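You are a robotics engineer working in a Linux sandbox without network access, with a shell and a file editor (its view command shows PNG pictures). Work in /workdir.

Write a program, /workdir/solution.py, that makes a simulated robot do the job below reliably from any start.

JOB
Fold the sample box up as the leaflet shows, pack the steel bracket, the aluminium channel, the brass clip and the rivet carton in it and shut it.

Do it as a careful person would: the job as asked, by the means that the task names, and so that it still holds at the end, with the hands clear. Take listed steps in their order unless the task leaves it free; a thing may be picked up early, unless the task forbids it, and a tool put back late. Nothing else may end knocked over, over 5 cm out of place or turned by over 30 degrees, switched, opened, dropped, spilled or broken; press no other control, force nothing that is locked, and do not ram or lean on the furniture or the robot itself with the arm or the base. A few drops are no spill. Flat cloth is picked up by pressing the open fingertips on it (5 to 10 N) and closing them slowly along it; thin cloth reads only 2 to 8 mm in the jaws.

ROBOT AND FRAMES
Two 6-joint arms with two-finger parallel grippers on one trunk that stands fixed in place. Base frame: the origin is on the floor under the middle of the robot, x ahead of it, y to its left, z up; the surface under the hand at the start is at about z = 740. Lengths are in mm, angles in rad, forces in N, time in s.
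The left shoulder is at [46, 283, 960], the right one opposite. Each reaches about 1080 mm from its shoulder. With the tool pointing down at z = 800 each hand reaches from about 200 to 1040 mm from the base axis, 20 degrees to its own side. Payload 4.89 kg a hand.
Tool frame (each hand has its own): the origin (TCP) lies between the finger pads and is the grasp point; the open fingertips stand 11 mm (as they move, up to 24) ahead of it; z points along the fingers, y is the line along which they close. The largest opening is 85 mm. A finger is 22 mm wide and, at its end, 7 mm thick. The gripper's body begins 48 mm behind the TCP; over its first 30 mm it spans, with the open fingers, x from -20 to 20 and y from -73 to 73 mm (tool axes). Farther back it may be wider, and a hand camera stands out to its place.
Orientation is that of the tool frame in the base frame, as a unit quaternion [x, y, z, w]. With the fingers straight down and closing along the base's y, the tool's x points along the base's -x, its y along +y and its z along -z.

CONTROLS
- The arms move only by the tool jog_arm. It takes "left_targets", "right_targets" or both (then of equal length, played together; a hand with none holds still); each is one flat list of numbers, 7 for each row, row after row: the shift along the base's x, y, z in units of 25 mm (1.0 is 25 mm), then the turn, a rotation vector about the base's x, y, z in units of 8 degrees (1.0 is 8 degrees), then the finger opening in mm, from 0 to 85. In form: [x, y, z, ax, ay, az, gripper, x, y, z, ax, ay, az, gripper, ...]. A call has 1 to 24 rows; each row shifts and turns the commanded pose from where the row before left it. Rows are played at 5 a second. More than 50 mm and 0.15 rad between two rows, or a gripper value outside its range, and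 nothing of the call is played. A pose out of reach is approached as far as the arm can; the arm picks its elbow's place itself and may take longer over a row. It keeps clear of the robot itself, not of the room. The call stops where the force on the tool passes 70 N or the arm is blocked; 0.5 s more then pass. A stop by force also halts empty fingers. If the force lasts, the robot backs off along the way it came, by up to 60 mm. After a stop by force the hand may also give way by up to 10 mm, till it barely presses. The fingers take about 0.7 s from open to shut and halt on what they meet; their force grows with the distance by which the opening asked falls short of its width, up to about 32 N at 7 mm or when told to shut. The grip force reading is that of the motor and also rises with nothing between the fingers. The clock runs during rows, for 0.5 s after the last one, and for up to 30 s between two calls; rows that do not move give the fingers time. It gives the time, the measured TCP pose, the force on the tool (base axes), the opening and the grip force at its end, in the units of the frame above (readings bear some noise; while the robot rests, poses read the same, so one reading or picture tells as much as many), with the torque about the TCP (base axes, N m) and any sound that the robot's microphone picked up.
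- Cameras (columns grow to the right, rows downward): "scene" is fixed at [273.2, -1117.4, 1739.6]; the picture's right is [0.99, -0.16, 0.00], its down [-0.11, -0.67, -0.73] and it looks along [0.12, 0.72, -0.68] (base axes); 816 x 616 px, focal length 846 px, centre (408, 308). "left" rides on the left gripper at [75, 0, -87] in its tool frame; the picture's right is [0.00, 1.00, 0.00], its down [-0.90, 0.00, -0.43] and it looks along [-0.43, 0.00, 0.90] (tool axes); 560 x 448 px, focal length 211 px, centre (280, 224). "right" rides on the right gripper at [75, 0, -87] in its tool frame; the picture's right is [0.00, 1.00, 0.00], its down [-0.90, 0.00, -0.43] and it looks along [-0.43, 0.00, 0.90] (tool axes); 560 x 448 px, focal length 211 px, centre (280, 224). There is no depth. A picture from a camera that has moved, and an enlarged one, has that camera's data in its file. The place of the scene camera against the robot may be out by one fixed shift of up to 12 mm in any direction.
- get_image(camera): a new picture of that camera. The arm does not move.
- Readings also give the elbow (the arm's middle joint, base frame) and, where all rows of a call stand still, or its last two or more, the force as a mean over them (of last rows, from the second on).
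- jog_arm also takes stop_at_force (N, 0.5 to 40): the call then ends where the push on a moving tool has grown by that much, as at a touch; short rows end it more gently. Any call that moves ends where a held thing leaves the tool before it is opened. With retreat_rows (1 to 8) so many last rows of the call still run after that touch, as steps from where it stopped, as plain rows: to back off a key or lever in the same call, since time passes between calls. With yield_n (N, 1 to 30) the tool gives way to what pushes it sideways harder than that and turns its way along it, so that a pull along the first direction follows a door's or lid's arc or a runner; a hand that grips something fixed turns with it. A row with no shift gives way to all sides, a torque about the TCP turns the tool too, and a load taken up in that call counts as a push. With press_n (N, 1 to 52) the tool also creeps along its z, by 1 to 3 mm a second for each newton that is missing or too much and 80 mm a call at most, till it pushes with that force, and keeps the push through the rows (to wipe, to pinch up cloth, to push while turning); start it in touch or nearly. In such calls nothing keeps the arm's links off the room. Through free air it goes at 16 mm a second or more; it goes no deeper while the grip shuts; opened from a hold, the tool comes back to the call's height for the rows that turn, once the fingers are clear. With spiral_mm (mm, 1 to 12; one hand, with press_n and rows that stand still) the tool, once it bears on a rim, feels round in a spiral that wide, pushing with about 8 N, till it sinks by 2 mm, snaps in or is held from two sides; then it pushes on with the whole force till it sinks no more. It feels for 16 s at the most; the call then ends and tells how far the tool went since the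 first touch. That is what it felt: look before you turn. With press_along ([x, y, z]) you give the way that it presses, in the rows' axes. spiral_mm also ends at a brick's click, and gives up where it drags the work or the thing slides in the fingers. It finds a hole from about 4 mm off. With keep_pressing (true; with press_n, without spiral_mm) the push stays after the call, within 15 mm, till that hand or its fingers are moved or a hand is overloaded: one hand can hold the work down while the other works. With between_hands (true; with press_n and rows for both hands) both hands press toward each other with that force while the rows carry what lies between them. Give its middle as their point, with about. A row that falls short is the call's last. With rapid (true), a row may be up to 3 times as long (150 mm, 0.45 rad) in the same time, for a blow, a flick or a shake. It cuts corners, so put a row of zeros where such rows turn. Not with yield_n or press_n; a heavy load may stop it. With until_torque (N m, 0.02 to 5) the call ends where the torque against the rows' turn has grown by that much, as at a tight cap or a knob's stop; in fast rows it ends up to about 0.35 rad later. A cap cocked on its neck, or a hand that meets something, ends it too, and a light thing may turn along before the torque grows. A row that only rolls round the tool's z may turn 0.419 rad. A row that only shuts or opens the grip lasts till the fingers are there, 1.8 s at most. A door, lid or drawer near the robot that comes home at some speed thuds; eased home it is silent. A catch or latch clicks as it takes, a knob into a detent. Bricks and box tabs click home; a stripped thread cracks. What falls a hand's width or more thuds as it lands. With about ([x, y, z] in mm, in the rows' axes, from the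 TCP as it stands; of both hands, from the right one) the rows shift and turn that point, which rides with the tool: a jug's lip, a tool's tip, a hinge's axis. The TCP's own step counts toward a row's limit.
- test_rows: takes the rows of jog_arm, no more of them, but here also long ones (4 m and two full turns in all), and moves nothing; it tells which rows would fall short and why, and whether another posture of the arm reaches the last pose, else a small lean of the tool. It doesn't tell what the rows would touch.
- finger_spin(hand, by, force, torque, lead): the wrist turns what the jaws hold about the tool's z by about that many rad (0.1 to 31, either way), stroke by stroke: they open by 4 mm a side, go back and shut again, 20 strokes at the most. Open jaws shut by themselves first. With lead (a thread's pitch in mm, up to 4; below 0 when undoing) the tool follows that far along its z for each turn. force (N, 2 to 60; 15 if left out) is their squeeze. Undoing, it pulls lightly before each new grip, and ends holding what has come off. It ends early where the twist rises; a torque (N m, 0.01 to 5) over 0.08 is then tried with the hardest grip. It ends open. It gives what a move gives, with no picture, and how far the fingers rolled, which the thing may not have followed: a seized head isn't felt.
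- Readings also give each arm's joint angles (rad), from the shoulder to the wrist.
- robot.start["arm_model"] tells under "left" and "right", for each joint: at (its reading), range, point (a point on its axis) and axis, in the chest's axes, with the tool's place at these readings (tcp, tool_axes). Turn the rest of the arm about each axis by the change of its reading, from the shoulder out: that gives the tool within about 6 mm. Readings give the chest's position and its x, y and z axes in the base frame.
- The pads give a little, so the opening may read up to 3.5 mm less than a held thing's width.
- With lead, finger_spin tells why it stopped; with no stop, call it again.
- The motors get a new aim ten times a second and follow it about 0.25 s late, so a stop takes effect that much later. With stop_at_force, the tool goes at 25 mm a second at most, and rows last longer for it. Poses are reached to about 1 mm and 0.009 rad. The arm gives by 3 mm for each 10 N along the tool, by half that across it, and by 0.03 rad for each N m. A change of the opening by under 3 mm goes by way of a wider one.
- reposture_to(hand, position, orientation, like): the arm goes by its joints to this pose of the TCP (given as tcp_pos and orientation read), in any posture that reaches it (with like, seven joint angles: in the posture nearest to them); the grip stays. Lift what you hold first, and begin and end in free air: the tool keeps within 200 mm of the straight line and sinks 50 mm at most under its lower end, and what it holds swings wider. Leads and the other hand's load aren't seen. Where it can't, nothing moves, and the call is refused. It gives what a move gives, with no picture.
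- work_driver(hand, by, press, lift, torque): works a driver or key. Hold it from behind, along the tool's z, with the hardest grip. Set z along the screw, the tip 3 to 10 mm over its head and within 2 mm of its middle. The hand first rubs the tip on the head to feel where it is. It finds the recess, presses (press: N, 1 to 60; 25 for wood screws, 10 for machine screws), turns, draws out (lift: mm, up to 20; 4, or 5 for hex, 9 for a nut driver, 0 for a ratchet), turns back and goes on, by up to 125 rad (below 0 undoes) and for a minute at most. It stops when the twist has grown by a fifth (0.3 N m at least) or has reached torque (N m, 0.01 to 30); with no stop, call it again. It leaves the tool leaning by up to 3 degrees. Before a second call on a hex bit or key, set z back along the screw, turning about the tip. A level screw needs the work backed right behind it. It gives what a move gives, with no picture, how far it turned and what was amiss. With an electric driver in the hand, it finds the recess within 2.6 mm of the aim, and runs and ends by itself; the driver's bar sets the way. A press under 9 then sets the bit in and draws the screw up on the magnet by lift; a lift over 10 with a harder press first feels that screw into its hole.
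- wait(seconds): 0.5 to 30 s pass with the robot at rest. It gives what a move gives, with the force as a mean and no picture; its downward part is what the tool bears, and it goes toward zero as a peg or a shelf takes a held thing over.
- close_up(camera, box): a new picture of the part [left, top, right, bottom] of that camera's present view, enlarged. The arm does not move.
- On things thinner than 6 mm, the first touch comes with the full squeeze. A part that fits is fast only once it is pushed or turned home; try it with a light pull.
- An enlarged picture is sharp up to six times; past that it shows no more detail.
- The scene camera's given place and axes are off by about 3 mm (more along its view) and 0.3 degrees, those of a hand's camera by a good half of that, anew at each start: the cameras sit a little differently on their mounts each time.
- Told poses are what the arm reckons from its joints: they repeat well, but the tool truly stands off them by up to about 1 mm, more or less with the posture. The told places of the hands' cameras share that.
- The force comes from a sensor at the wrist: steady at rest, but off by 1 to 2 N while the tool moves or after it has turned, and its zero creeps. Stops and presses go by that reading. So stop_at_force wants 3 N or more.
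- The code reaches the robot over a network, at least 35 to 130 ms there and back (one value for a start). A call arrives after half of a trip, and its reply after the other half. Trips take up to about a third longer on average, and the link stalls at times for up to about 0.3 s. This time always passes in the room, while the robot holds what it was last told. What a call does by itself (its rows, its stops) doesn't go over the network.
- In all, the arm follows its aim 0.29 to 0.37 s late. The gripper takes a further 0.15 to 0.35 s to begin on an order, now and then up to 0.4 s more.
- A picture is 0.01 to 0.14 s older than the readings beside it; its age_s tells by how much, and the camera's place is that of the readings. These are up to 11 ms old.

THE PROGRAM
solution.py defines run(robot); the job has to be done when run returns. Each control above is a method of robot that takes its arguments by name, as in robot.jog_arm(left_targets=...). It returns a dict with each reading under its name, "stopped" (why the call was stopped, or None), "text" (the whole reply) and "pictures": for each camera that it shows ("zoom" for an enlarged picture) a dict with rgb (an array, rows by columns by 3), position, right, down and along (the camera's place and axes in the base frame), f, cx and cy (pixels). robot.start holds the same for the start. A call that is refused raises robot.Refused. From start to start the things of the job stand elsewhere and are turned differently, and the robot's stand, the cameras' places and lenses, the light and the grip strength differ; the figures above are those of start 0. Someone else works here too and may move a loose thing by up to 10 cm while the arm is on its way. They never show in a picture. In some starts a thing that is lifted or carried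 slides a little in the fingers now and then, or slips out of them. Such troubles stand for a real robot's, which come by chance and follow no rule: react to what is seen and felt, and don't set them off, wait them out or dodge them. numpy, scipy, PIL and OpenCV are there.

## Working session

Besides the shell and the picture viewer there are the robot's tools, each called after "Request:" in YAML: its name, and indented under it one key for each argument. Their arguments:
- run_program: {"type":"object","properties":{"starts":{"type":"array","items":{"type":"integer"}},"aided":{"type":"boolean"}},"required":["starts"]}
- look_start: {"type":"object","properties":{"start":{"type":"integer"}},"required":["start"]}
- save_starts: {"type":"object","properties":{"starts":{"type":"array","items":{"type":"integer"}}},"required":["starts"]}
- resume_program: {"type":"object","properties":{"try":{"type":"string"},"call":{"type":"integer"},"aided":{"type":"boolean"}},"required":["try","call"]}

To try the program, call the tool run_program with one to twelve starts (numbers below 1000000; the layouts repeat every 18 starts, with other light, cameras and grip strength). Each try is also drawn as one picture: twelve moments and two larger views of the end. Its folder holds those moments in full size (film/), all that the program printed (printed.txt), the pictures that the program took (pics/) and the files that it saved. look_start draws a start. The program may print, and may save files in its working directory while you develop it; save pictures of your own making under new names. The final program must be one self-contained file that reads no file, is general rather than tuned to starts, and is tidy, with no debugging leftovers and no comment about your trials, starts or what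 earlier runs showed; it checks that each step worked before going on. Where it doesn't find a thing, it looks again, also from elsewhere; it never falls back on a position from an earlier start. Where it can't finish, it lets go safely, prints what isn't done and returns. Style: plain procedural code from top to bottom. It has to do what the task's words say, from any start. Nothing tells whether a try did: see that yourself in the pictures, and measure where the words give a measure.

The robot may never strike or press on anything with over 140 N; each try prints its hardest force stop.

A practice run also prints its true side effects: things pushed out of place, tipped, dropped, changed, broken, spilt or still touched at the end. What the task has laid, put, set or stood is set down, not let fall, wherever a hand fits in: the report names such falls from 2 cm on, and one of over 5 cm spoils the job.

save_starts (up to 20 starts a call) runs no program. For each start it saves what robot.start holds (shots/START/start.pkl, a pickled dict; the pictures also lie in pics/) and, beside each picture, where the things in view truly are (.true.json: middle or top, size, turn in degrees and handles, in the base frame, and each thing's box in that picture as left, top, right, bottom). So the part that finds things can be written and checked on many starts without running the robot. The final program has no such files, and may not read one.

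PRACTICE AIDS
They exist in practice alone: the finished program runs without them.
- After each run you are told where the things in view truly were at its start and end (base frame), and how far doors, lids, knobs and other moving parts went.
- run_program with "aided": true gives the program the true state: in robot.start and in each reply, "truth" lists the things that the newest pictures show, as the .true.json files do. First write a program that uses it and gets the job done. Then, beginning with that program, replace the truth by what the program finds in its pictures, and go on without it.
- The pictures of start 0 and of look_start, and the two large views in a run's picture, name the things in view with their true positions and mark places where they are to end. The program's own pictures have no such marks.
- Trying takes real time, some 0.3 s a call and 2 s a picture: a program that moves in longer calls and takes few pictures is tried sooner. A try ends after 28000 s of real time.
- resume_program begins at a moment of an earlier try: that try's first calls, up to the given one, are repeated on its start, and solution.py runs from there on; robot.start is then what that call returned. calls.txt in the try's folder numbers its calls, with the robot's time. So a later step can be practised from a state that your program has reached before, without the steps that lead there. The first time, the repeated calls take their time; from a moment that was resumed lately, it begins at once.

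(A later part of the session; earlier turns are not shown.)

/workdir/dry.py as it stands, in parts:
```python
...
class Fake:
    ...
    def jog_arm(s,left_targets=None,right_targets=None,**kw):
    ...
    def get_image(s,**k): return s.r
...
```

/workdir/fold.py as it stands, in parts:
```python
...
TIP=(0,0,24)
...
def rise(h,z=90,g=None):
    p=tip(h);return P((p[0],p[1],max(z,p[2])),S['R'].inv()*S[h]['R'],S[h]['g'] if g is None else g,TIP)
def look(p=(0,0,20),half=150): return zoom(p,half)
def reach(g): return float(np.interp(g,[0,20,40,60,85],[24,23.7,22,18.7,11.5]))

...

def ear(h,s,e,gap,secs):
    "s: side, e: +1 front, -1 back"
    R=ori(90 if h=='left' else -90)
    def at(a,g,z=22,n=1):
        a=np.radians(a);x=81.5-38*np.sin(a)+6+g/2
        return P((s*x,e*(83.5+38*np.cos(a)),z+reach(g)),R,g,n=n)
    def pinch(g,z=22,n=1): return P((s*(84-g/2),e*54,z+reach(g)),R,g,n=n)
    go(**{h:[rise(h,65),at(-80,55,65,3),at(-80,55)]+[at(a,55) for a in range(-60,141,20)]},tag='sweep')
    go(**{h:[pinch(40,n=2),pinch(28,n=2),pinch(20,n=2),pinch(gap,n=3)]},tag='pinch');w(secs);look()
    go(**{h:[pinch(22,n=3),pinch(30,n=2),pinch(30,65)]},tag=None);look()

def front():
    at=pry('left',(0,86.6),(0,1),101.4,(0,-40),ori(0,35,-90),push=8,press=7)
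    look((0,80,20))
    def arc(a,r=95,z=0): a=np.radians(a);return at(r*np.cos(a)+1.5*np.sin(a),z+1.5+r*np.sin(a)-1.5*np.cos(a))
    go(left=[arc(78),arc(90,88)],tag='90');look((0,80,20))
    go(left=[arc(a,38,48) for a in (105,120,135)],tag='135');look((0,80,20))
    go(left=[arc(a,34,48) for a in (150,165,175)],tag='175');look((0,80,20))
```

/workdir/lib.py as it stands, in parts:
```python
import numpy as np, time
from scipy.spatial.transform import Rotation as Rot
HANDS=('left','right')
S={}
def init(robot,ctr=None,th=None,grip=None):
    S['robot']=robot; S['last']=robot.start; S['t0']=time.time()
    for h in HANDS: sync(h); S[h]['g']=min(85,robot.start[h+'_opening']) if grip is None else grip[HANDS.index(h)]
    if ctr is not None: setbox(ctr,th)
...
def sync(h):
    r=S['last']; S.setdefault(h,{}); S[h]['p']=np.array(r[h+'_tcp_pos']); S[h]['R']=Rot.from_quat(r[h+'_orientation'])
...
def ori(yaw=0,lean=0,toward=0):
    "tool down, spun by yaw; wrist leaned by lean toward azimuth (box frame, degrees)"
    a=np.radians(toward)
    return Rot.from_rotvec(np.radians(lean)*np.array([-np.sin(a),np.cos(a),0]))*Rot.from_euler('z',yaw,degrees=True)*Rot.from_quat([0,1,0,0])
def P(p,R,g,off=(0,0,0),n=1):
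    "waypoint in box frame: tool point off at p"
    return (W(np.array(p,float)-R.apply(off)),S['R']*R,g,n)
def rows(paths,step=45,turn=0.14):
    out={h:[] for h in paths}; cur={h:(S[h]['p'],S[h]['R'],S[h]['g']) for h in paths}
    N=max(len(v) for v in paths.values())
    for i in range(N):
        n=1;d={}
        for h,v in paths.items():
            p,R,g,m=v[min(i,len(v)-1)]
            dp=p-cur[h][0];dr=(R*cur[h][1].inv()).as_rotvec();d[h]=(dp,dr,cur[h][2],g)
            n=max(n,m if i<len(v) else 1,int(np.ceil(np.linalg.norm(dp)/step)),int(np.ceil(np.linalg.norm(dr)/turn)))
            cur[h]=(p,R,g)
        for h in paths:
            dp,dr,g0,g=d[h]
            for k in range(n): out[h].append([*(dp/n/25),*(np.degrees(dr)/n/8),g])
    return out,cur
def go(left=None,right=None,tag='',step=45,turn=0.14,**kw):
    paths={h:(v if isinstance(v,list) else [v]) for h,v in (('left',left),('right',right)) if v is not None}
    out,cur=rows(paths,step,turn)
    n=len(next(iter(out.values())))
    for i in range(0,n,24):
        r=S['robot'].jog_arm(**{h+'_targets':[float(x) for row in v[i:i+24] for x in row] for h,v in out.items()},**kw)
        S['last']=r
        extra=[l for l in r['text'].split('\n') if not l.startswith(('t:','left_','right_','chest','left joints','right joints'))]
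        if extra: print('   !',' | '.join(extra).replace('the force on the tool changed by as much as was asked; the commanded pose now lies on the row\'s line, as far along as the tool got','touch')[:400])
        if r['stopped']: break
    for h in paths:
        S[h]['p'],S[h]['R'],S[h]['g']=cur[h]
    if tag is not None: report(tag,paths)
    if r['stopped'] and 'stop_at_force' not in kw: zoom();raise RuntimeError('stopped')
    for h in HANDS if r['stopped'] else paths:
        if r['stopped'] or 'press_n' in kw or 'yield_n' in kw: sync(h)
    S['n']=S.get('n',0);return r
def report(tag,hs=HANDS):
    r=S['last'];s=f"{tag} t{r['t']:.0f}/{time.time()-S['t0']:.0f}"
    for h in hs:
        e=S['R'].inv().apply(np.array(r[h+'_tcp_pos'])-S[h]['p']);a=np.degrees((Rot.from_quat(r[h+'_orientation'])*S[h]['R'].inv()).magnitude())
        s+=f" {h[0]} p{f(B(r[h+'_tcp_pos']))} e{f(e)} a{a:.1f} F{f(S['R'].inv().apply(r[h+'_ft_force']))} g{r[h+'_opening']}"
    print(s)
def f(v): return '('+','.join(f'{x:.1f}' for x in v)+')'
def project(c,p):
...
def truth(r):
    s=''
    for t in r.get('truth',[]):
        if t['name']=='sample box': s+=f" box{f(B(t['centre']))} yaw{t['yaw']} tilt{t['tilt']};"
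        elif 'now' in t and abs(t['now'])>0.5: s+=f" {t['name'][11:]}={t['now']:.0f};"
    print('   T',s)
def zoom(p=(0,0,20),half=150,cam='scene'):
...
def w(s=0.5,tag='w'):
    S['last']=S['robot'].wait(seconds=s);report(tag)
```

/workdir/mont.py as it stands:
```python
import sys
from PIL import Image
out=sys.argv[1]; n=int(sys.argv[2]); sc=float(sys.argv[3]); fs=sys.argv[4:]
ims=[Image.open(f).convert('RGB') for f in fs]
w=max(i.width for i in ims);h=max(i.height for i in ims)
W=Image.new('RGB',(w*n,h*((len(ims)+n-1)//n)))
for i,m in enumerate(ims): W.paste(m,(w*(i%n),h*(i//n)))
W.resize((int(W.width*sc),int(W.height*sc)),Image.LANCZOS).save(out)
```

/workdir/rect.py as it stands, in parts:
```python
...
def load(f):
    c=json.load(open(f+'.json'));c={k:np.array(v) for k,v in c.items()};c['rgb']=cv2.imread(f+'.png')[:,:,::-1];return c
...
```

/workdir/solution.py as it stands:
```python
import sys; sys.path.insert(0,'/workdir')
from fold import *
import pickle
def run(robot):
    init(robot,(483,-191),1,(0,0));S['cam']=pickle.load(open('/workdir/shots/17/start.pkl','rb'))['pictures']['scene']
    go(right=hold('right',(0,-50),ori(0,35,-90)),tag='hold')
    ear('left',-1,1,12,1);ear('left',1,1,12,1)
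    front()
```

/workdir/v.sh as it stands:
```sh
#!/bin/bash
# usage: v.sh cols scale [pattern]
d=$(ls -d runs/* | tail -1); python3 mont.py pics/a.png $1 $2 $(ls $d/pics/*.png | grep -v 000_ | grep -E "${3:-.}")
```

```bash
cd /workdir && python3 - <<'E'
s=open('lib.py').read()
a=s.index("def rows(");b=s.index("def report(")
s=s[:a]+'''def rows(paths,step=45,turn=0.14):
    out={h:[(S[h]['p'],S[h]['R'],S[h]['g'])] for h in paths}
    for i in range(max(len(v) for v in paths.values())):
        n=1;d={}
        for h,v in paths.items():
            p,R,g,m=v[min(i,len(v)-1)];p0,R0,_=out[h][-1]
            dr=(R*R0.inv()).as_rotvec();d[h]=(p0,R0,p-p0,dr,g)
            n=max(n,m if i<len(v) else 1,int(np.ceil(np.linalg.norm(p-p0)/step)),int(np.ceil(np.linalg.norm(dr)/turn)))
        for h,(p0,R0,dp,dr,g) in d.items():
            out[h]+=[(p0+dp*k/n,Rot.from_rotvec(dr*k/n)*R0,g) for k in range(1,n+1)]
    return {h:v[1:] for h,v in out.items()}
def go(left=None,right=None,tag='',step=45,turn=0.14,**kw):
    paths={h:(v if isinstance(v,list) else [v]) for h,v in (('left',left),('right',right)) if v is not None}
    todo=rows(paths,step,turn)
    while any(todo.values()):
        T={}
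        for h,v in todo.items():
            T[h+'_targets']=t=[]
            for p,R,g in v[:24]:
                t+=[*map(float,(p-S[h]['p'])/25),*map(float,np.degrees((R*S[h]['R'].inv()).as_rotvec())/8),float(g)]
                S[h].update(p=p,R=R,g=g)
        S['last']=r=S['robot'].jog_arm(**T,**kw)
        extra=[l for l in r['text'].split('\\n') if not l.startswith(('t:','left_','right_','chest','left joints','right joints'))]
        if extra: print('   !',' | '.join(extra).replace('the force on the tool changed by as much as was asked; the commanded pose now lies on the row\\'s line, as far along as the tool got','touch')[:400])
        if r['stopped'] and 'left the tool' in r['stopped']:
            print('   stopped:',r['stopped'])
            k=int(re.search(r'in row (\\d+)',r['text']).group(1))
            for h in paths: sync(h)
            todo=rows({h:[(*q,1) for q in v[k-1:]] for h,v in todo.items()});continue
        if r['stopped']: break
        todo={h:v[24:] for h,v in todo.items()}
    if tag is not None: report(tag,paths)
    for h in HANDS if r['stopped'] else paths:
        if r['stopped'] or 'press_n' in kw or 'yield_n' in kw: sync(h)
    if r['stopped'] and 'stop_at_force' not in kw: zoom();raise RuntimeError('stopped')
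    return r
'''+s[b:]
s=s.replace("import numpy as np, time","import numpy as np, time, re")
open('lib.py','w').write(s)
s=open('fold.py').read()
a=s.index("def ear(");b=s.index("def front(")
s=s[:a]+'''def ear(h,s,e,gap,secs):
    "s: side, e: +1 front, -1 back"
    R=ori(90 if h=='left' else -90)
    def at(x,y,z,g=45,n=1): return P((s*(x+g/2),e*y,z+reach(g)),R,g,n=n)
    def pinch(g,z=22,n=1): return at(85-g,60,z,g,n)
    go(**{h:[rise(h,65),at(130,95,65,n=3),at(130,95,9),at(112,122,9),at(88,140,9),at(64,134,10),at(51,115,14,n=2),at(52,94,19,n=2),at(57,80,22),at(62,62,22)]},tag='sweep')
    go(**{h:[pinch(30,n=2),pinch(20,n=2),pinch(gap,n=3)]},tag='pinch');w(secs);look()
    go(**{h:[pinch(22,n=3),pinch(30,n=2),pinch(30,65)]},tag=None);look()

'''+s[b:]
open('fold.py','w').write(s)
E
python3 dry.py 17
```

```text
17 t 37 calls 16
```

Request:
resume_program:
  try: "019_start17"
  call: 26
  aided: true

```text
start 17: the program ran to its end; ended at 94 s after 26 calls; force stops 0; side effects: sample box is still touched; sample box inner is still touched; picture: runs/021_start17/film.png
truly, at the start (base frame, mm): sample box middle [482.0, -190.0, 741.0], turned -179.0 degrees; steel bracket middle [505.0, 73.0, 749.0], turned -89.0 degrees; sample box inside top [482.0, -192.0, 743.0], turned -179.0 degrees; aluminium channel middle [327.0, 33.0, 749.0], turned 9.0 degrees; brass clip middle [500.0, 164.0, 749.0], turned -98.0 degrees; rivet carton middle [412.0, 135.0, 749.0], turned 113.0 degrees; sample box left lid wing middle [581.0, -408.0, 741.0], turned to 0.0 degrees (shut 90.0, open 0.0); sample box left back ear middle [589.0, -299.0, 741.0], turned to 0.0 degrees (shut 90.0, open 0.0); sample box lid middle [485.0, -406.0, 741.0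], turned to 0.0 degrees (shut 90.0, open 0.0); sample box back wall middle [483.0, -301.0, 741.0], turned to -0.0 degrees (shut 90.0, open 0.0); sample box lid flap middle [486.0, -507.0, 741.0], turned to 0.0 degrees (shut 90.0, open 0.0); sample box left side middle [588.0, -189.0, 741.0], turned to 0.0 degrees (shut 90.0, open 0.0); sample box right lid wing middle [389.0, -411.0, 741.0], turned to 0.0 degrees (shut 90.0, open 0.0); sample box right back ear middle [378.0, -302.0, 741.0], turned to 0.0 degrees (shut 90.0, open 0.0); box leaflet middle [837.0, -92.0, 873.0], turned -89.0 degrees; sample box inner wall middle [480.0, -25.0, 741.0], turned to 0.0 degrees (shut 90.0, open 0.0)
truly, at the end (base frame, mm): sample box middle [484.0, -191.0, 741.0], turned -179.0 degrees; steel bracket middle [505.0, 73.0, 749.0], turned -89.0 degrees; sample box inside top [484.0, -193.0, 743.0], turned -179.0 degrees; aluminium channel middle [327.0, 33.0, 749.0], turned 9.0 degrees; brass clip middle [500.0, 164.0, 749.0], turned -98.0 degrees; rivet carton middle [412.0, 135.0, 749.0], turned 113.0 degrees; sample box inner wall middle [483.0, -135.0, 795.0], turned to 12.3 degrees (shut 90.0, open 0.0); sample box wall top middle [483.0, -108.0, 791.0], turned to 69.1 degrees (shut 90.0, open 0.0); sample box front wall middle [483.0, -105.0, 766.0], turned to 90.1 degrees (shut 90.0, open 0.0); sample box back wall middle [486.0, -302.0, 741.0], turned to 0.2 degrees (shut 90.0, open 0.0); sample box right front ear middle [430.0, -111.0, 766.0], turned to 94.1 degrees (shut 90.0, open 0.0); sample box left front ear middle [536.0, -109.0, 767.0], turned to 93.2 degrees (shut 90.0, open 0.0); sample box right side middle [402.0, -193.0, 766.0], turned to 88.2 degrees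 (shut 90.0, open 0.0); sample box left side middle [567.0, -190.0, 766.0], turned to 87.1 degrees (shut 90.0, open 0.0); sample box right back ear middle [387.0, -298.0, 765.0], turned to -37.8 degrees (shut 90.0, open 0.0); sample box left back ear middle [585.0, -294.0, 764.0], turned to -37.7 degrees (shut 90.0, open 0.0)
truly, parts that move: sample box left lid wing turns from 90 (shut) to 0 (open) degrees: 0 at the start, 0 to 0 on the way, 0 at the end; sample box left back ear turns from 90 (shut) to 0 (open) degrees: 0 at the start, -37.8 to 0 on the way, -37.7 at the end; sample box lid turns from 90 (shut) to 0 (open) degrees: 0 at the start, -0.2 to 0 on the way, -0.2 at the end; sample box back wall turns from 90 (shut) to 0 (open) degrees: -0 at the start, -0 to 0.2 on the way, 0.2 at the end; sample box lid flap turns from 90 (shut) to 0 (open) degrees: 0 at the start, 0 to 0 on the way, 0 at the end; sample box left side turns from 90 (shut) to 0 (open) degrees: 0 at the start, 0 to 93.1 on the way, 87.1 at the end; sample box right lid wing turns from 90 (shut) to 0 (open) degrees: 0 at the start, 0 to 0 on the way, 0 at the end; sample box right back ear turns from 90 (shut) to 0 (open) degrees: 0 at the start, -37.9 to 0 on the way, -37.8 at the end
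.6,0.4,0.9) a0.3 F(2.6,1.8,1.5) g11.6 r p(-0.5,-64.2,23.6) e(-0.5,-0.4,5.9) a0.3 F(-6.7,0.8,20.0) g0.0
   T  box(1.0,1.0,1.0) yaw-179.0 tilt0; right front ear=167; right side=88; left side=93; left back ear=-38; right back ear=-38;
   T  box(1.0,1.0,1.0) yaw-179.0 tilt0; right front ear=95; right side=88; left side=93; right back ear=-38; left back ear=-38;
sweep t73/34 l p(84.9,62.0,43.7) e(0.4,0.0,0.5) a0.0 F(1.3,3.4,1.2) g44.8
pinch t75/38 l p(79.7,60.3,45.7) e(0.7,0.3,-0.1) a0.1 F(0.7,2.4,1.8) g12.0
w t76/41 l p(79.8,60.4,45.7) e(0.8,0.4,-0.1) a0.1 F(1.4,2.8,1.3) g12.0 r p(-0.3,-64.3,23.6) e(-0.3,-0.5,5.9) a0.3 F(-5.3,0.4,19.6) g0.0
   T  box(1.0,1.0,1.0) yaw-179.0 tilt0; left front ear=167; left side=87; right side=88; right back ear=-38; left back ear=-38; right front ear=94;
   T  box(1.0,1.0,1.0) yaw-179.0 tilt0; left front ear=95; left side=87; right side=88; right back ear=-38; left back ear=-38; right front ear=94;
near t82/51 l p(0.4,202.8,29.7) e(0.4,-0.2,-0.3) a0.1 F(1.8,2.4,1.7) g0.0 r p(0.6,-53.4,33.1) e(0.6,0.3,-0.6) a0.1 F(-2.9,-0.4,-0.6) g0.0
   ! stopped in row 8 (left hand): touch
hold t86/57 l p(0.3,201.2,23.2) e(0.3,1.2,1.4) a0.2 F(0.5,2.5,4.1) g0.0 r p(-0.3,-54.3,23.6) e(-0.3,-0.5,7.9) a0.3 F(-9.2,-2.1,25.0) g0.0
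pre t87/60 l p(0.1,198.5,23.1) e(0.1,4.5,1.3) a0.5 F(-1.3,13.5,5.8) g0.0
shift 1.7326361024805124 r 95.6673638975195
35 t89/64 l p(0.0,179.1,77.1) e(0.0,2.1,0.2) a0.3 F(0.7,6.1,0.7) g0.0
65 t90/67 l p(-0.4,141.0,111.5) e(-0.4,1.1,0.5) a0.2 F(1.4,1.9,0.2) g0.0
   T  box(1.0,-0.0,1.0) yaw-179.0 tilt0; inner wall=10; wall top=15; right side=88; front wall=52; left side=87; right back ear=-38; left back ear=-38; right front ear=94; left front ear=93;
90 t91/71 l p(-0.0,101.0,113.9) e(-0.0,1.2,0.4) a0.2 F(-0.2,1.8,0.1) g0.0
   T  box(1.0,-0.0,1.0) yaw-179.0 tilt0; inner wall=7; wall top=12; front wall=80; right side=88; left side=87; right front ear=94; left front ear=93; right back ear=-38; left back ear=-38;
135 t93/75 l p(-0.1,73.7,102.9) e(-0.1,1.2,1.5) a0.2 F(-0.1,3.4,2.6) g0.0
   T  box(1.0,-0.0,1.0) yaw-179.0 tilt0; inner wall=13; wall top=28; front wall=91; right front ear=94; left front ear=93; right side=88; left side=87; right back ear=-38; left back ear=-38;
175 t94/79 l p(0.1,64.2,80.2) e(0.1,-0.4,2.2) a0.4 F(0.9,-1.1,4.1) g0.0
   T  box(1.0,-0.0,1.0) yaw-179.0 tilt0; inner wall=12; wall top=69; front wall=90; right front ear=94; left front ear=93; right side=88; left side=87; right back ear=-38; left back ear=-38;
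```

```bash
cd /workdir && tail -5 runs/021_start17/calls.txt; head -3 runs/021_start17/calls.txt; cat >> fold.py <<'E'

def lock():
    R=ori(0)
    def at(g,z,y=89,n=1): return P((0,y-g/2,z+reach(g)),R,g,n=n)
    go(left=P((0,66,56),R,0,TIP),tag='spin');look((0,80,20),100)
    go(left=[at(40,57,92,n=4),at(40,45,90)],tag='open');look((0,80,20),100)
    go(left=[at(35,35,n=2),at(30,25,n=2)],tag='down');look((0,80,20),100)
    go(left=[at(25,17,n=2)],tag='down');look((0,80,20),100)
    for g in (20,15,11,6):
        go(left=[at(g,15,min(89,83.2+g/2) if g<11 else 89,n=2)],tag=f'g{g}');look((0,80,20),100)
    go(left=[at(22,15,94,n=3),at(22,70,94)],tag='out');look((0,80,20),100)
E
cat > solution.py <<'E'
import sys; sys.path.insert(0,'/workdir')
from fold import *
import pickle
def run(robot):
    init(robot,(484,-191),1,(0,0));S['cam']=pickle.load(open('/workdir/shots/17/start.pkl','rb'))['pictures']['scene']
    lock()
E
```

```text
48 91.5 s close_up
49 92.8 s jog_arm
50 92.8 s close_up
51 94.1 s jog_arm
52 94.2 s close_up
1 2.7 s jog_arm
2 6.0 s jog_arm
3 8.1 s jog_arm
```

Request:
resume_program:
  try: "021_start17"
  call: 51
  aided: true

```text
start 17: the program ran to its end; ended at 116 s after 20 calls; force stops 0; side effects: sample box is still touched; picture: runs/022_start17/film.png
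truly, at the start (base frame, mm): sample box middle [482.0, -190.0, 741.0], turned -179.0 degrees; steel bracket middle [505.0, 73.0, 749.0], turned -89.0 degrees; sample box inside top [482.0, -192.0, 743.0], turned -179.0 degrees; aluminium channel middle [327.0, 33.0, 749.0], turned 9.0 degrees; brass clip middle [500.0, 164.0, 749.0], turned -98.0 degrees; rivet carton middle [412.0, 135.0, 749.0], turned 113.0 degrees; sample box left lid wing middle [581.0, -408.0, 741.0], turned to 0.0 degrees (shut 90.0, open 0.0); sample box left back ear middle [589.0, -299.0, 741.0], turned to 0.0 degrees (shut 90.0, open 0.0); sample box lid middle [485.0, -406.0, 741.0], turned to 0.0 degrees (shut 90.0, open 0.0); sample box back wall middle [483.0, -301.0, 741.0], turned to -0.0 degrees (shut 90.0, open 0.0); sample box lid flap middle [486.0, -507.0, 741.0], turned to 0.0 degrees (shut 90.0, open 0.0); sample box left side middle [588.0, -189.0, 741.0], turned to 0.0 degrees (shut 90.0, open 0.0); sample box right lid wing middle [389.0, -411.0, 741.0], turned to 0.0 degrees (shut 90.0, open 0.0); sample box right back ear middle [378.0, -302.0, 741.0], turned to 0.0 degrees (shut 90.0, open 0.0); box leaflet middle [837.0, -92.0, 873.0], turned -89.0 degrees; sample box inner wall middle [480.0, -25.0, 741.0], turned to 0.0 degrees (shut 90.0, open 0.0)
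truly, at the end (base frame, mm): sample box middle [485.0, -184.0, 741.0], turned -179.0 degrees; steel bracket middle [505.0, 73.0, 749.0], turned -89.0 degrees; sample box inside top [485.0, -186.0, 743.0], turned -179.0 degrees; aluminium channel middle [327.0, 33.0, 749.0], turned 9.0 degrees; rivet carton middle [412.0, 135.0, 749.0], turned 113.0 degrees; sample box inner wall middle [484.0, -90.0, 799.0], turned to 38.3 degrees (shut 90.0, open 0.0); sample box back wall middle [487.0, -295.0, 741.0], turned to 0.0 degrees (shut 90.0, open 0.0); sample box wall top middle [483.0, -69.0, 783.0], turned to 56.5 degrees (shut 90.0, open 0.0); sample box front wall middle [483.0, -83.0, 761.0], turned to 51.9 degrees (shut 90.0, open 0.0); sample box right front ear middle [432.0, -102.0, 765.0], turned to 89.4 degrees (shut 90.0, open 0.0); sample box left front ear middle [536.0, -100.0, 765.0], turned to 89.4 degrees (shut 90.0, open 0.0); sample box right side middle [404.0, -186.0, 766.0], turned to 90.6 degrees (shut 90.0, open 0.0); sample box left side middle [566.0, -183.0, 766.0], turned to 90.5 degrees (shut 90.0, open 0.0); sample box right back ear middle [389.0, -290.0, 766.0], turned to -37.8 degrees (shut 90.0, open 0.0); sample box left back ear middle [585.0, -287.0, 766.0], turned to -37.7 degrees (shut 90.0, open 0.0); sample box lid middle [489.0, -400.0, 741.0], turned to -0.0 degrees (shut 90.0, open 0.0)
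truly, parts that move: sample box left lid wing turns from 90 (shut) to 0 (open) degrees: 0 at the start, 0 to 0 on the way, 0 at the end; sample box left back ear turns from 90 (shut) to 0 (open) degrees: 0 at the start, -37.8 to 0 on the way, -37.7 at the end; sample box lid turns from 90 (shut) to 0 (open) degrees: 0 at the start, -0.2 to 0 on the way, -0 at the end; sample box back wall turns from 90 (shut) to 0 (open) degrees: -0 at the start, -0 to 0.5 on the way, 0 at the end; sample box lid flap turns from 90 (shut) to 0 (open) degrees: 0 at the start, 0 to 0 on the way, 0 at the end; sample box left side turns from 90 (shut) to 0 (open) degrees: 0 at the start, 0 to 93.1 on the way, 90.5 at the end; sample box right lid wing turns from 90 (shut) to 0 (open) degrees: 0 at the start, 0 to 0 on the way, 0 at the end; sample box right back ear turns from 90 (shut) to 0 (open) degrees: 0 at the start, -37.9 to 0 on the way, -37.8 at the end
 g40.0
   T  box(0.0,0.0,1.0) yaw-179.0 tilt0; wall top=90; inner wall=10; front wall=91; left front ear=94; right front ear=94; right side=89; left side=89; right back ear=-38; left back ear=-38;
   ! stopped in row 4 (left hand): the held thing left the tool; the commanded pose is now the measured one
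   stopped: stopped in row 4 (left hand): the held thing left the tool; the commanded pose is now the measured one
down t102/18 l p(0.5,73.1,50.0) e(0.5,-0.9,2.1) a0.4 F(-2.3,-3.0,1.0) g31.2
   T  box(0.0,0.0,1.0) yaw-179.0 tilt0; wall top=98; inner wall=35; front wall=90; left front ear=92; right front ear=92; right side=91; left side=90; right back ear=-38; left back ear=-38;
   ! stopped in row 2 (left hand): the held thing left the tool; the commanded pose is now the measured one
   stopped: stopped in row 2 (left hand): the held thing left the tool; the commanded pose is now the measured one
down t105/26 l p(1.1,76.3,43.1) e(1.1,-0.2,2.8) a0.5 F(-0.6,-2.9,1.3) g26.0
   T  box(1.0,1.0,1.0) yaw-179.0 tilt0; wall top=98; inner wall=52; front wall=90; left front ear=91; right front ear=91; right side=91; left side=90; right back ear=-38; left back ear=-38;
g20 t107/31 l p(0.9,78.5,42.4) e(0.9,-0.5,3.7) a0.2 F(-2.8,-3.5,4.6) g21.2
   T  box(1.0,1.0,1.0) yaw-179.0 tilt0; wall top=97; inner wall=60; front wall=90; left front ear=90; right front ear=90; right side=91; left side=90; right back ear=-38; left back ear=-38;
g15 t109/36 l p(1.0,80.0,42.5) e(1.0,-1.5,3.7) a0.5 F(-2.0,-5.1,2.7) g20.4
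   T  box(1.0,1.0,1.0) yaw-179.0 tilt0; wall top=96; inner wall=63; front wall=89; left front ear=90; right front ear=90; right side=91; left side=90; right back ear=-38; left back ear=-38;
g11 t110/40 l p(0.8,81.5,42.9) e(0.8,-2.0,4.1) a0.8 F(-2.3,-6.1,4.0) g19.6
   T  box(1.0,2.0,1.0) yaw-179.0 tilt0; wall top=93; inner wall=68; front wall=89; left front ear=90; right front ear=90; right side=91; left side=90; right back ear=-38; left back ear=-38;
g6 t111/43 l p(0.9,81.9,42.9) e(0.9,-1.3,4.0) a1.0 F(-0.9,-4.9,4.0) g19.6
   T  box(1.1,3.0,1.0) yaw-179.0 tilt0; wall top=92; inner wall=68; front wall=89; left front ear=90; right front ear=90; right side=91; left side=90; right back ear=-38; left back ear=-38;
out t116/52 l p(0.6,82.6,94.7) e(0.6,-0.4,1.2) a0.2 F(-1.8,-2.7,-2.5) g22.4
   T  box(1.1,7.0,1.0) yaw-179.0 tilt0; inner wall=38; wall top=56; front wall=52; right front ear=89; left front ear=89; right side=91; left side=90; right back ear=-38; left back ear=-38;
```

```bash
cd /workdir && ./v.sh 3 0.5; cat runs/022*/printed.txt | sed -e 's/ [a-z]* back ear=-3.;//g' | cut -c1-220
```

```text
spin t97/6 l p(0.6,65.9,79.5) e(0.6,-0.1,-0.5) a0.5 F(-1.4,-2.4,1.9) g0.0
   T  box(0.0,0.0,1.0) yaw-179.0 tilt0; inner wall=9; wall top=72; front wall=89; left front ear=93; right front ear=94; right side=88; left side=87;
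open t99/11 l p(0.3,70.7,67.0) e(0.3,0.7,0.0) a0.4 F(-1.2,-1.9,1.3) g40.0
   T  box(0.0,0.0,1.0) yaw-179.0 tilt0; wall top=90; inner wall=10; front wall=91; left front ear=94; right front ear=94; right side=89; left side=89;
   ! stopped in row 4 (left hand): the held thing left the tool; the commanded pose is now the measured one
   stopped: stopped in row 4 (left hand): the held thing left the tool; the commanded pose is now the measured one
down t102/18 l p(0.5,73.1,50.0) e(0.5,-0.9,2.1) a0.4 F(-2.3,-3.0,1.0) g31.2
   T  box(0.0,0.0,1.0) yaw-179.0 tilt0; wall top=98; inner wall=35; front wall=90; left front ear=92; right front ear=92; right side=91; left side=90;
   ! stopped in row 2 (left hand): the held thing left the tool; the commanded pose is now the measured one
   stopped: stopped in row 2 (left hand): the held thing left the tool; the commanded pose is now the measured one
down t105/26 l p(1.1,76.3,43.1) e(1.1,-0.2,2.8) a0.5 F(-0.6,-2.9,1.3) g26.0
   T  box(1.0,1.0,1.0) yaw-179.0 tilt0; wall top=98; inner wall=52; front wall=90; left front ear=91; right front ear=91; right side=91; left side=90;
g20 t107/31 l p(0.9,78.5,42.4) e(0.9,-0.5,3.7) a0.2 F(-2.8,-3.5,4.6) g21.2
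   T  box(1.0,1.0,1.0) yaw-179.0 tilt0; wall top=97; inner wall=60; front wall=90; left front ear=90; right front ear=90; right side=91; left side=90;
g15 t109/36 l p(1.0,80.0,42.5) e(1.0,-1.5,3.7) a0.5 F(-2.0,-5.1,2.7) g20.4
   T  box(1.0,1.0,1.0) yaw-179.0 tilt0; wall top=96; inner wall=63; front wall=89; left front ear=90; right front ear=90; right side=91; left side=90;
g11 t110/40 l p(0.8,81.5,42.9) e(0.8,-2.0,4.1) a0.8 F(-2.3,-6.1,4.0) g19.6
   T  box(1.0,2.0,1.0) yaw-179.0 tilt0; wall top=93; inner wall=68; front wall=89; left front ear=90; right front ear=90; right side=91; left side=90;
g6 t111/43 l p(0.9,81.9,42.9) e(0.9,-1.3,4.0) a1.0 F(-0.9,-4.9,4.0) g19.6
   T  box(1.1,3.0,1.0) yaw-179.0 tilt0; wall top=92; inner wall=68; front wall=89; left front ear=90; right front ear=90; right side=91; left side=90;
out t116/52 l p(0.6,82.6,94.7) e(0.6,-0.4,1.2) a0.2 F(-1.8,-2.7,-2.5) g22.4
   T  box(1.1,7.0,1.0) yaw-179.0 tilt0; inner wall=38; wall top=56; front wall=52; right front ear=89; left front ear=89; right side=91; left side=90;
```

View /workdir/pics/a.png

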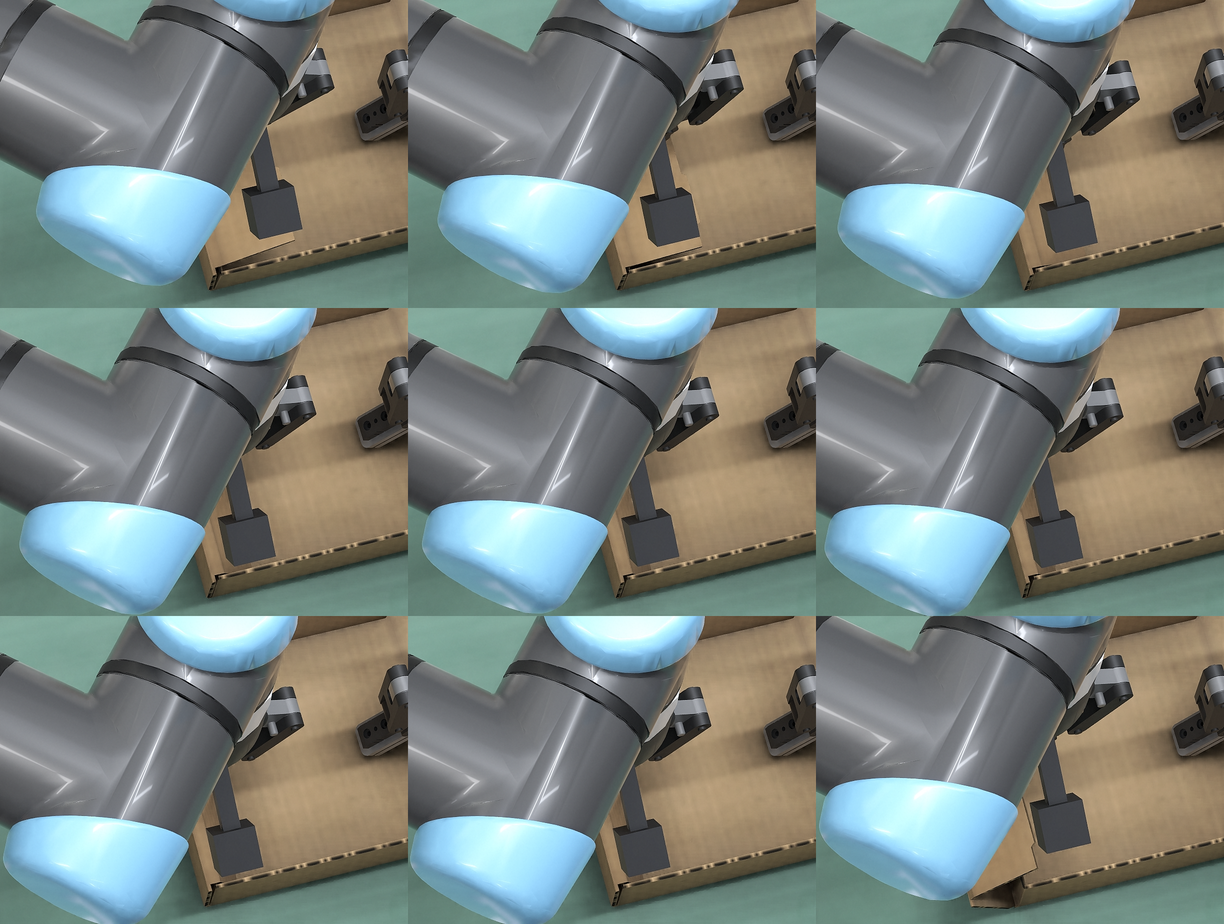

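```bash
cd /workdir && sed -n '52,72p' runs/022_start17/calls.txt | tr '\n' ';'; python3 - <<'E'
s=open('lib.py').read()
s=s.replace('''        elif 'now' in t and abs(t['now'])>0.5: s+=f" {t['name'][11:]}={t['now']:.0f};"''','''        elif 'now' in t and abs(t['now']-S.setdefault('ang',{}).get(t['name'],0))>1.2: s+=f" {t['name'][11:]}={t['now']:.0f};";S['ang'][t['name']]=t['now']''')
s=s.replace("            print('   stopped:',r['stopped'])\n","            report('   after')\n")
open('lib.py','w').write(s)
E
cat > solution.py <<'E'
import sys; sys.path.insert(0,'/workdir')
from fold import *
import pickle
def run(robot):
    init(robot,(484,-191),1,(40,0));S['cam']=pickle.load(open('/workdir/shots/17/start.pkl','rb'))['pictures']['scene']
    report('start')
    R=ori(0)
    def at(g,z,y=89,n=1): return P((0,y-g/2,z+reach(g)),R,g,n=n)
    def see(): truth(robot.get_image(camera='left'))
    go(right=rise('right',30));sync('right')
    go(right=[P((0,0,12),ori(0,35,-90),0,TIP),P((0,0,-6),ori(0,35,-90),0,TIP,n=3)],tag='hold')
    go(left=[at(35,35,n=2),at(30,25,n=2),at(25,15,n=2),at(25,10,n=2)],tag='down');see()
    go(left=[at(20,10,n=2)],tag='20');see()
    for z in (12,16,20,24,28):
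        go(left=P((0,82,z+24),R,6,n=2),tag=f'z{z}');see()
    go(left=[at(22,28,94,n=3),at(22,70,94)],tag='out');see()
E
```

```text
52 97.2 s jog_arm;53 97.2 s close_up;54 98.9 s jog_arm;55 99.0 s close_up;56 100.6 s jog_arm;57 102.2 s jog_arm;58 102.2 s close_up;59 103.4 s jog_arm;60 105.2 s jog_arm;61 105.3 s close_up;62 107.2 s jog_arm;63 107.2 s close_up;64 108.9 s jog_arm;65 109.0 s close_up;66 110.1 s jog_arm;67 110.1 s close_up;68 111.2 s jog_arm;69 111.3 s close_up;70 115.6 s jog_arm;71 115.6 s close_up;
```

Request:
resume_program:
  try: "022_start17"
  call: 54
  aided: true

```text
start 17: the program ran to its end; ended at 118 s after 21 calls; force stops 0; side effects: sample box is still touched; picture: runs/023_start17/film.png
truly, at the start (base frame, mm): sample box middle [482.0, -190.0, 741.0], turned -179.0 degrees; steel bracket middle [505.0, 73.0, 749.0], turned -89.0 degrees; sample box inside top [482.0, -192.0, 743.0], turned -179.0 degrees; aluminium channel middle [327.0, 33.0, 749.0], turned 9.0 degrees; brass clip middle [500.0, 164.0, 749.0], turned -98.0 degrees; rivet carton middle [412.0, 135.0, 749.0], turned 113.0 degrees; sample box left lid wing middle [581.0, -408.0, 741.0], turned to 0.0 degrees (shut 90.0, open 0.0); sample box left back ear middle [589.0, -299.0, 741.0], turned to 0.0 degrees (shut 90.0, open 0.0); sample box lid middle [485.0, -406.0, 741.0], turned to 0.0 degrees (shut 90.0, open 0.0); sample box back wall middle [483.0, -301.0, 741.0], turned to -0.0 degrees (shut 90.0, open 0.0); sample box lid flap middle [486.0, -507.0, 741.0], turned to 0.0 degrees (shut 90.0, open 0.0); sample box left side middle [588.0, -189.0, 741.0], turned to 0.0 degrees (shut 90.0, open 0.0); sample box right lid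 wing middle [389.0, -411.0, 741.0], turned to 0.0 degrees (shut 90.0, open 0.0); sample box right back ear middle [378.0, -302.0, 741.0], turned to 0.0 degrees (shut 90.0, open 0.0); box leaflet middle [837.0, -92.0, 873.0], turned -89.0 degrees; sample box inner wall middle [480.0, -25.0, 741.0], turned to 0.0 degrees (shut 90.0, open 0.0)
truly, at the end (base frame, mm): sample box middle [485.0, -190.0, 741.0], turned -179.0 degrees; steel bracket middle [505.0, 73.0, 749.0], turned -89.0 degrees; sample box inside top [485.0, -192.0, 743.0], turned -179.0 degrees; aluminium channel middle [327.0, 33.0, 749.0], turned 9.0 degrees; brass clip middle [500.0, 164.0, 749.0], turned -98.0 degrees; rivet carton middle [412.0, 135.0, 749.0], turned 113.0 degrees; sample box wall top middle [483.0, -106.0, 790.0], turned to 76.7 degrees (shut 90.0, open 0.0); sample box inner wall middle [483.0, -110.0, 767.0], turned to 102.2 degrees (shut 90.0, open 0.0); sample box front wall middle [483.0, -103.0, 766.0], turned to 89.6 degrees (shut 90.0, open 0.0); sample box right side middle [403.0, -192.0, 766.0], turned to 90.5 degrees (shut 90.0, open 0.0); sample box left side middle [566.0, -188.0, 766.0], turned to 90.4 degrees (shut 90.0, open 0.0); sample box right front ear middle [431.0, -108.0, 765.0], turned to 89.6 degrees (shut 90.0, open 0.0); sample box back wall middle [487.0, -301.0, 741.0], turned to 0.0 degrees (shut 90.0, open 0.0); sample box right back ear middle [389.0, -297.0, 766.0], turned to -37.8 degrees (shut 90.0, open 0.0); sample box left back ear middle [585.0, -292.0, 766.0], turned to -37.7 degrees (shut 90.0, open 0.0); sample box lid middle [490.0, -406.0, 741.0], turned to 0.0 degrees (shut 90.0, open 0.0)
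truly, parts that move: sample box left lid wing turns from 90 (shut) to 0 (open) degrees: 0 at the start, 0 to 0 on the way, 0 at the end; sample box left back ear turns from 90 (shut) to 0 (open) degrees: 0 at the start, -37.7 to 0 on the way, -37.7 at the end; sample box lid turns from 90 (shut) to 0 (open) degrees: 0 at the start, -0.2 to 0 on the way, 0 at the end; sample box back wall turns from 90 (shut) to 0 (open) degrees: -0 at the start, -0 to 4 on the way, 0 at the end; sample box lid flap turns from 90 (shut) to 0 (open) degrees: 0 at the start, 0 to 0 on the way, 0 at the end; sample box left side turns from 90 (shut) to 0 (open) degrees: 0 at the start, 0 to 90.5 on the way, 90.4 at the end; sample box right lid wing turns from 90 (shut) to 0 (open) degrees: 0 at the start, 0 to 0 on the way, 0 at the end; sample box right back ear turns from 90 (shut) to 0 (open) degrees: 0 at the start, -37.8 to 0 on the way, -37.8 at the end
start t99/0 l p(0.2,70.5,66.6) e(0.0,0.0,0.0) a0.0 F(-1.2,-1.9,1.3) g40.0 r p(-0.7,-54.8,23.3) e(0.0,0.0,0.0) a0.0 F(-7.9,-1.9,24.7) g0.0
 t100/1 r p(-1.0,-53.9,42.3) e(-0.4,0.9,-7.3) a0.3 F(-3.2,-0.7,-0.2) g0.0
hold t101/4 r p(-0.0,-13.8,23.4) e(-0.0,-0.0,9.7) a0.7 F(-9.1,-0.3,30.9) g0.0
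   ! stopped in row 6 (left hand): the held thing left the tool; the commanded pose is now the measured one
   after t103/7 l p(0.8,73.7,47.9) e(0.8,-2.8,14.6) a0.4 F(-1.3,-0.2,-2.2) g27.2 r p(0.0,-14.4,25.3) e(0.0,-0.6,11.6) a0.8 F(-4.3,-2.8,6.4) g0.0
   ! stopped in row 3 (left hand): the held thing left the tool; the commanded pose is now the measured one
   after t104/9 l p(-0.1,74.3,38.6) e(-0.1,-2.2,5.3) a0.4 F(-1.3,-2.3,-2.2) g26.4 r p(-0.2,-14.0,24.9) e(-0.2,-0.2,11.2) a0.8 F(-3.8,-0.1,1.4) g0.0
   ! stopped in row 1 (left hand): the held thing left the tool; the commanded pose is now the measured one
   after t105/12 l p(0.6,75.5,36.3) e(0.6,-1.0,3.0) a0.4 F(-1.6,-2.8,-2.9) g26.0 r p(-0.1,-14.1,24.9) e(-0.1,-0.3,11.2) a0.8 F(-3.3,0.4,0.9) g0.0
down t106/13 l p(0.2,75.9,35.2) e(0.2,-0.6,1.9) a0.4 F(-1.3,-4.6,0.7) g25.6
   T  box(0.0,0.0,1.0) yaw-179.0 tilt0; inner wall=58; wall top=98; front wall=90; left front ear=91; right front ear=91; right side=90; left side=90; right back ear=-38; left back ear=-38;
20 t108/18 l p(-0.0,78.6,35.5) e(-0.0,-0.4,1.8) a0.7 F(-0.7,-4.1,0.9) g23.2
   T  box(0.0,1.0,1.0) yaw-179.0 tilt0; inner wall=63; front wall=89; wall top=96; left front ear=90; right front ear=90;
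z12 t110/22 l p(0.1,81.8,36.7) e(0.1,-0.2,0.7) a0.7 F(-0.2,-1.2,-0.7) g20.8
   T  box(0.1,3.0,2.0) yaw-179.0 tilt0; inner wall=75; wall top=88;
z16 t111/25 l p(0.1,82.0,39.7) e(0.1,0.0,-0.3) a0.2 F(-0.6,0.4,-4.4) g18.8
   T  box(0.1,3.0,3.0) yaw-179.0 tilt1; inner wall=85; wall top=82; back wall=1;
z20 t113/30 l p(-0.5,83.4,41.9) e(-0.5,1.4,-2.1) a0.6 F(-1.3,0.5,-7.2) g9.6
   T  box(0.0,1.0,4.0) yaw-179.0 tilt2; inner wall=109; front wall=90; wall top=71;
z24 t114/33 l p(-0.2,83.1,45.7) e(-0.2,1.1,-2.3) a0.7 F(-0.3,-0.3,-10.7) g10.4
   T  box(0.0,1.0,6.0) yaw-179.0 tilt3; back wall=3;
z28 t115/36 l p(-0.2,82.4,48.8) e(-0.2,0.4,-3.2) a0.9 F(0.1,-1.0,-13.1) g10.8
   T  box(0.0,1.0,7.0) yaw-179.0 tilt4;
out t118/40 l p(-0.1,82.7,93.7) e(-0.1,-0.3,0.2) a0.3 F(-1.7,-2.4,-2.9) g22.0
   T  box(1.0,1.0,1.0) yaw-179.0 tilt0; wall top=77; inner wall=102; back wall=0;
```

```bash
cd /workdir && ./v.sh 3 0.75
```

```text
(no output)
```

View /workdir/pics/a.png

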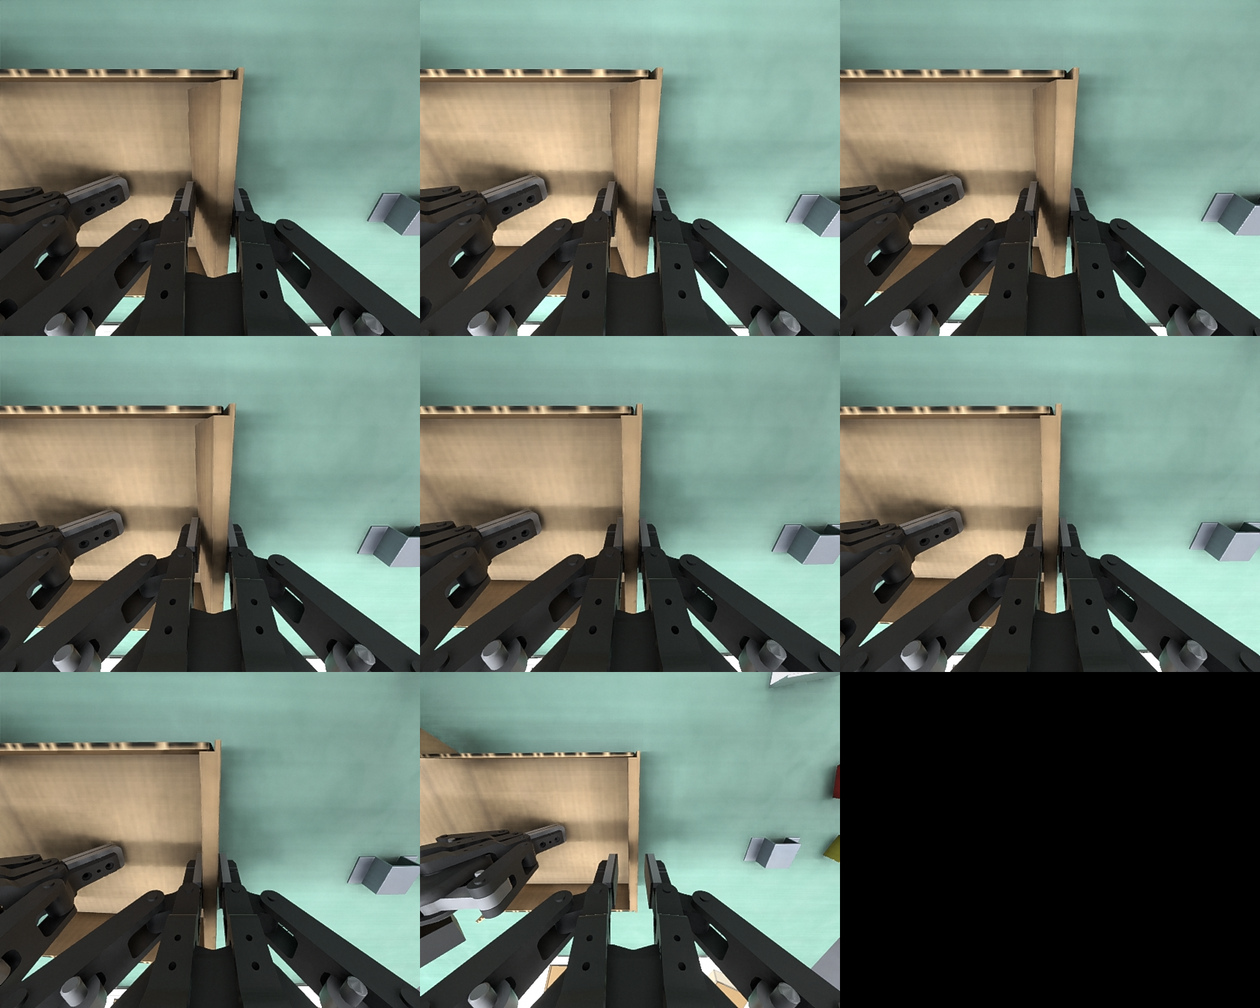

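```bash
cd /workdir && python3 - <<'E'
s=open('lib.py').read()
s=s.replace("""            for h in paths: sync(h)
            todo=rows({h:[(*q,1) for q in v[k-1:]] for h,v in todo.items()});continue""","""            rest={h:[(*q,1) for q in todo[h][k-1:]] if h in todo else [(S[h]['p'],S[h]['R'],S[h]['g'],1)] for h in HANDS}
            for h in HANDS: sync(h)
            todo=rows(rest);continue""").replace("            report('   after')\n","")
s=s.replace("[:400])",".replace('; the commanded pose is now the measured one','')[:400])")
s+='''
def see(cam='left'): truth(S['robot'].get_image(camera=cam))
def resume(robot,ctr,th,grip,n=17):
    import pickle
    init(robot,ctr,th,grip);S['cam']=pickle.load(open(f'/workdir/shots/{n}/start.pkl','rb'))['pictures']['scene']
'''
open('lib.py','w').write(s)
s=open('fold.py').read()
s=s[:s.index("def lock(")]+'''def lock():
    R=ori(0);RH=ori(0,35,-90)
    def at(g,z,y=89,n=1): return P((0,y-g/2,z+reach(g)),R,g,n=n)
    go(left=P((0,66,56),R,0,TIP),right=rise('right',20),tag='spin');sync('right')
    go(right=[P((0,0,12),RH,0,TIP),P((0,0,-6),RH,0,TIP,n=3)],tag='hold')
    go(left=[at(36,57,92,n=4),at(36,45,90),at(36,8,n=6)],tag='down');see()
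    go(left=[at(30,8,n=2),at(24,9,n=2),at(18,11,n=2),at(12,14,n=2),at(3,18,84.5,n=2),at(3,26,84.5,n=4)],tag='shut');see()
    go(left=[at(3,15,84.5,n=2),at(24,15,95,n=4),at(24,62,95),at(0,62,83,n=3)],tag='out');see()
    for z in (48,45,42,39):
        go(left=at(0,z,83,n=3),tag='press');see()
    go(left=at(0,70,83),tag='up');see()
'''
open('fold.py','w').write(s)
E
cat > solution.py <<'E'
import sys; sys.path.insert(0,'/workdir')
from fold import *
def run(robot):
    resume(robot,(484,-191),1,(0,0))
    lock()
E
```

```text
(no output)
```

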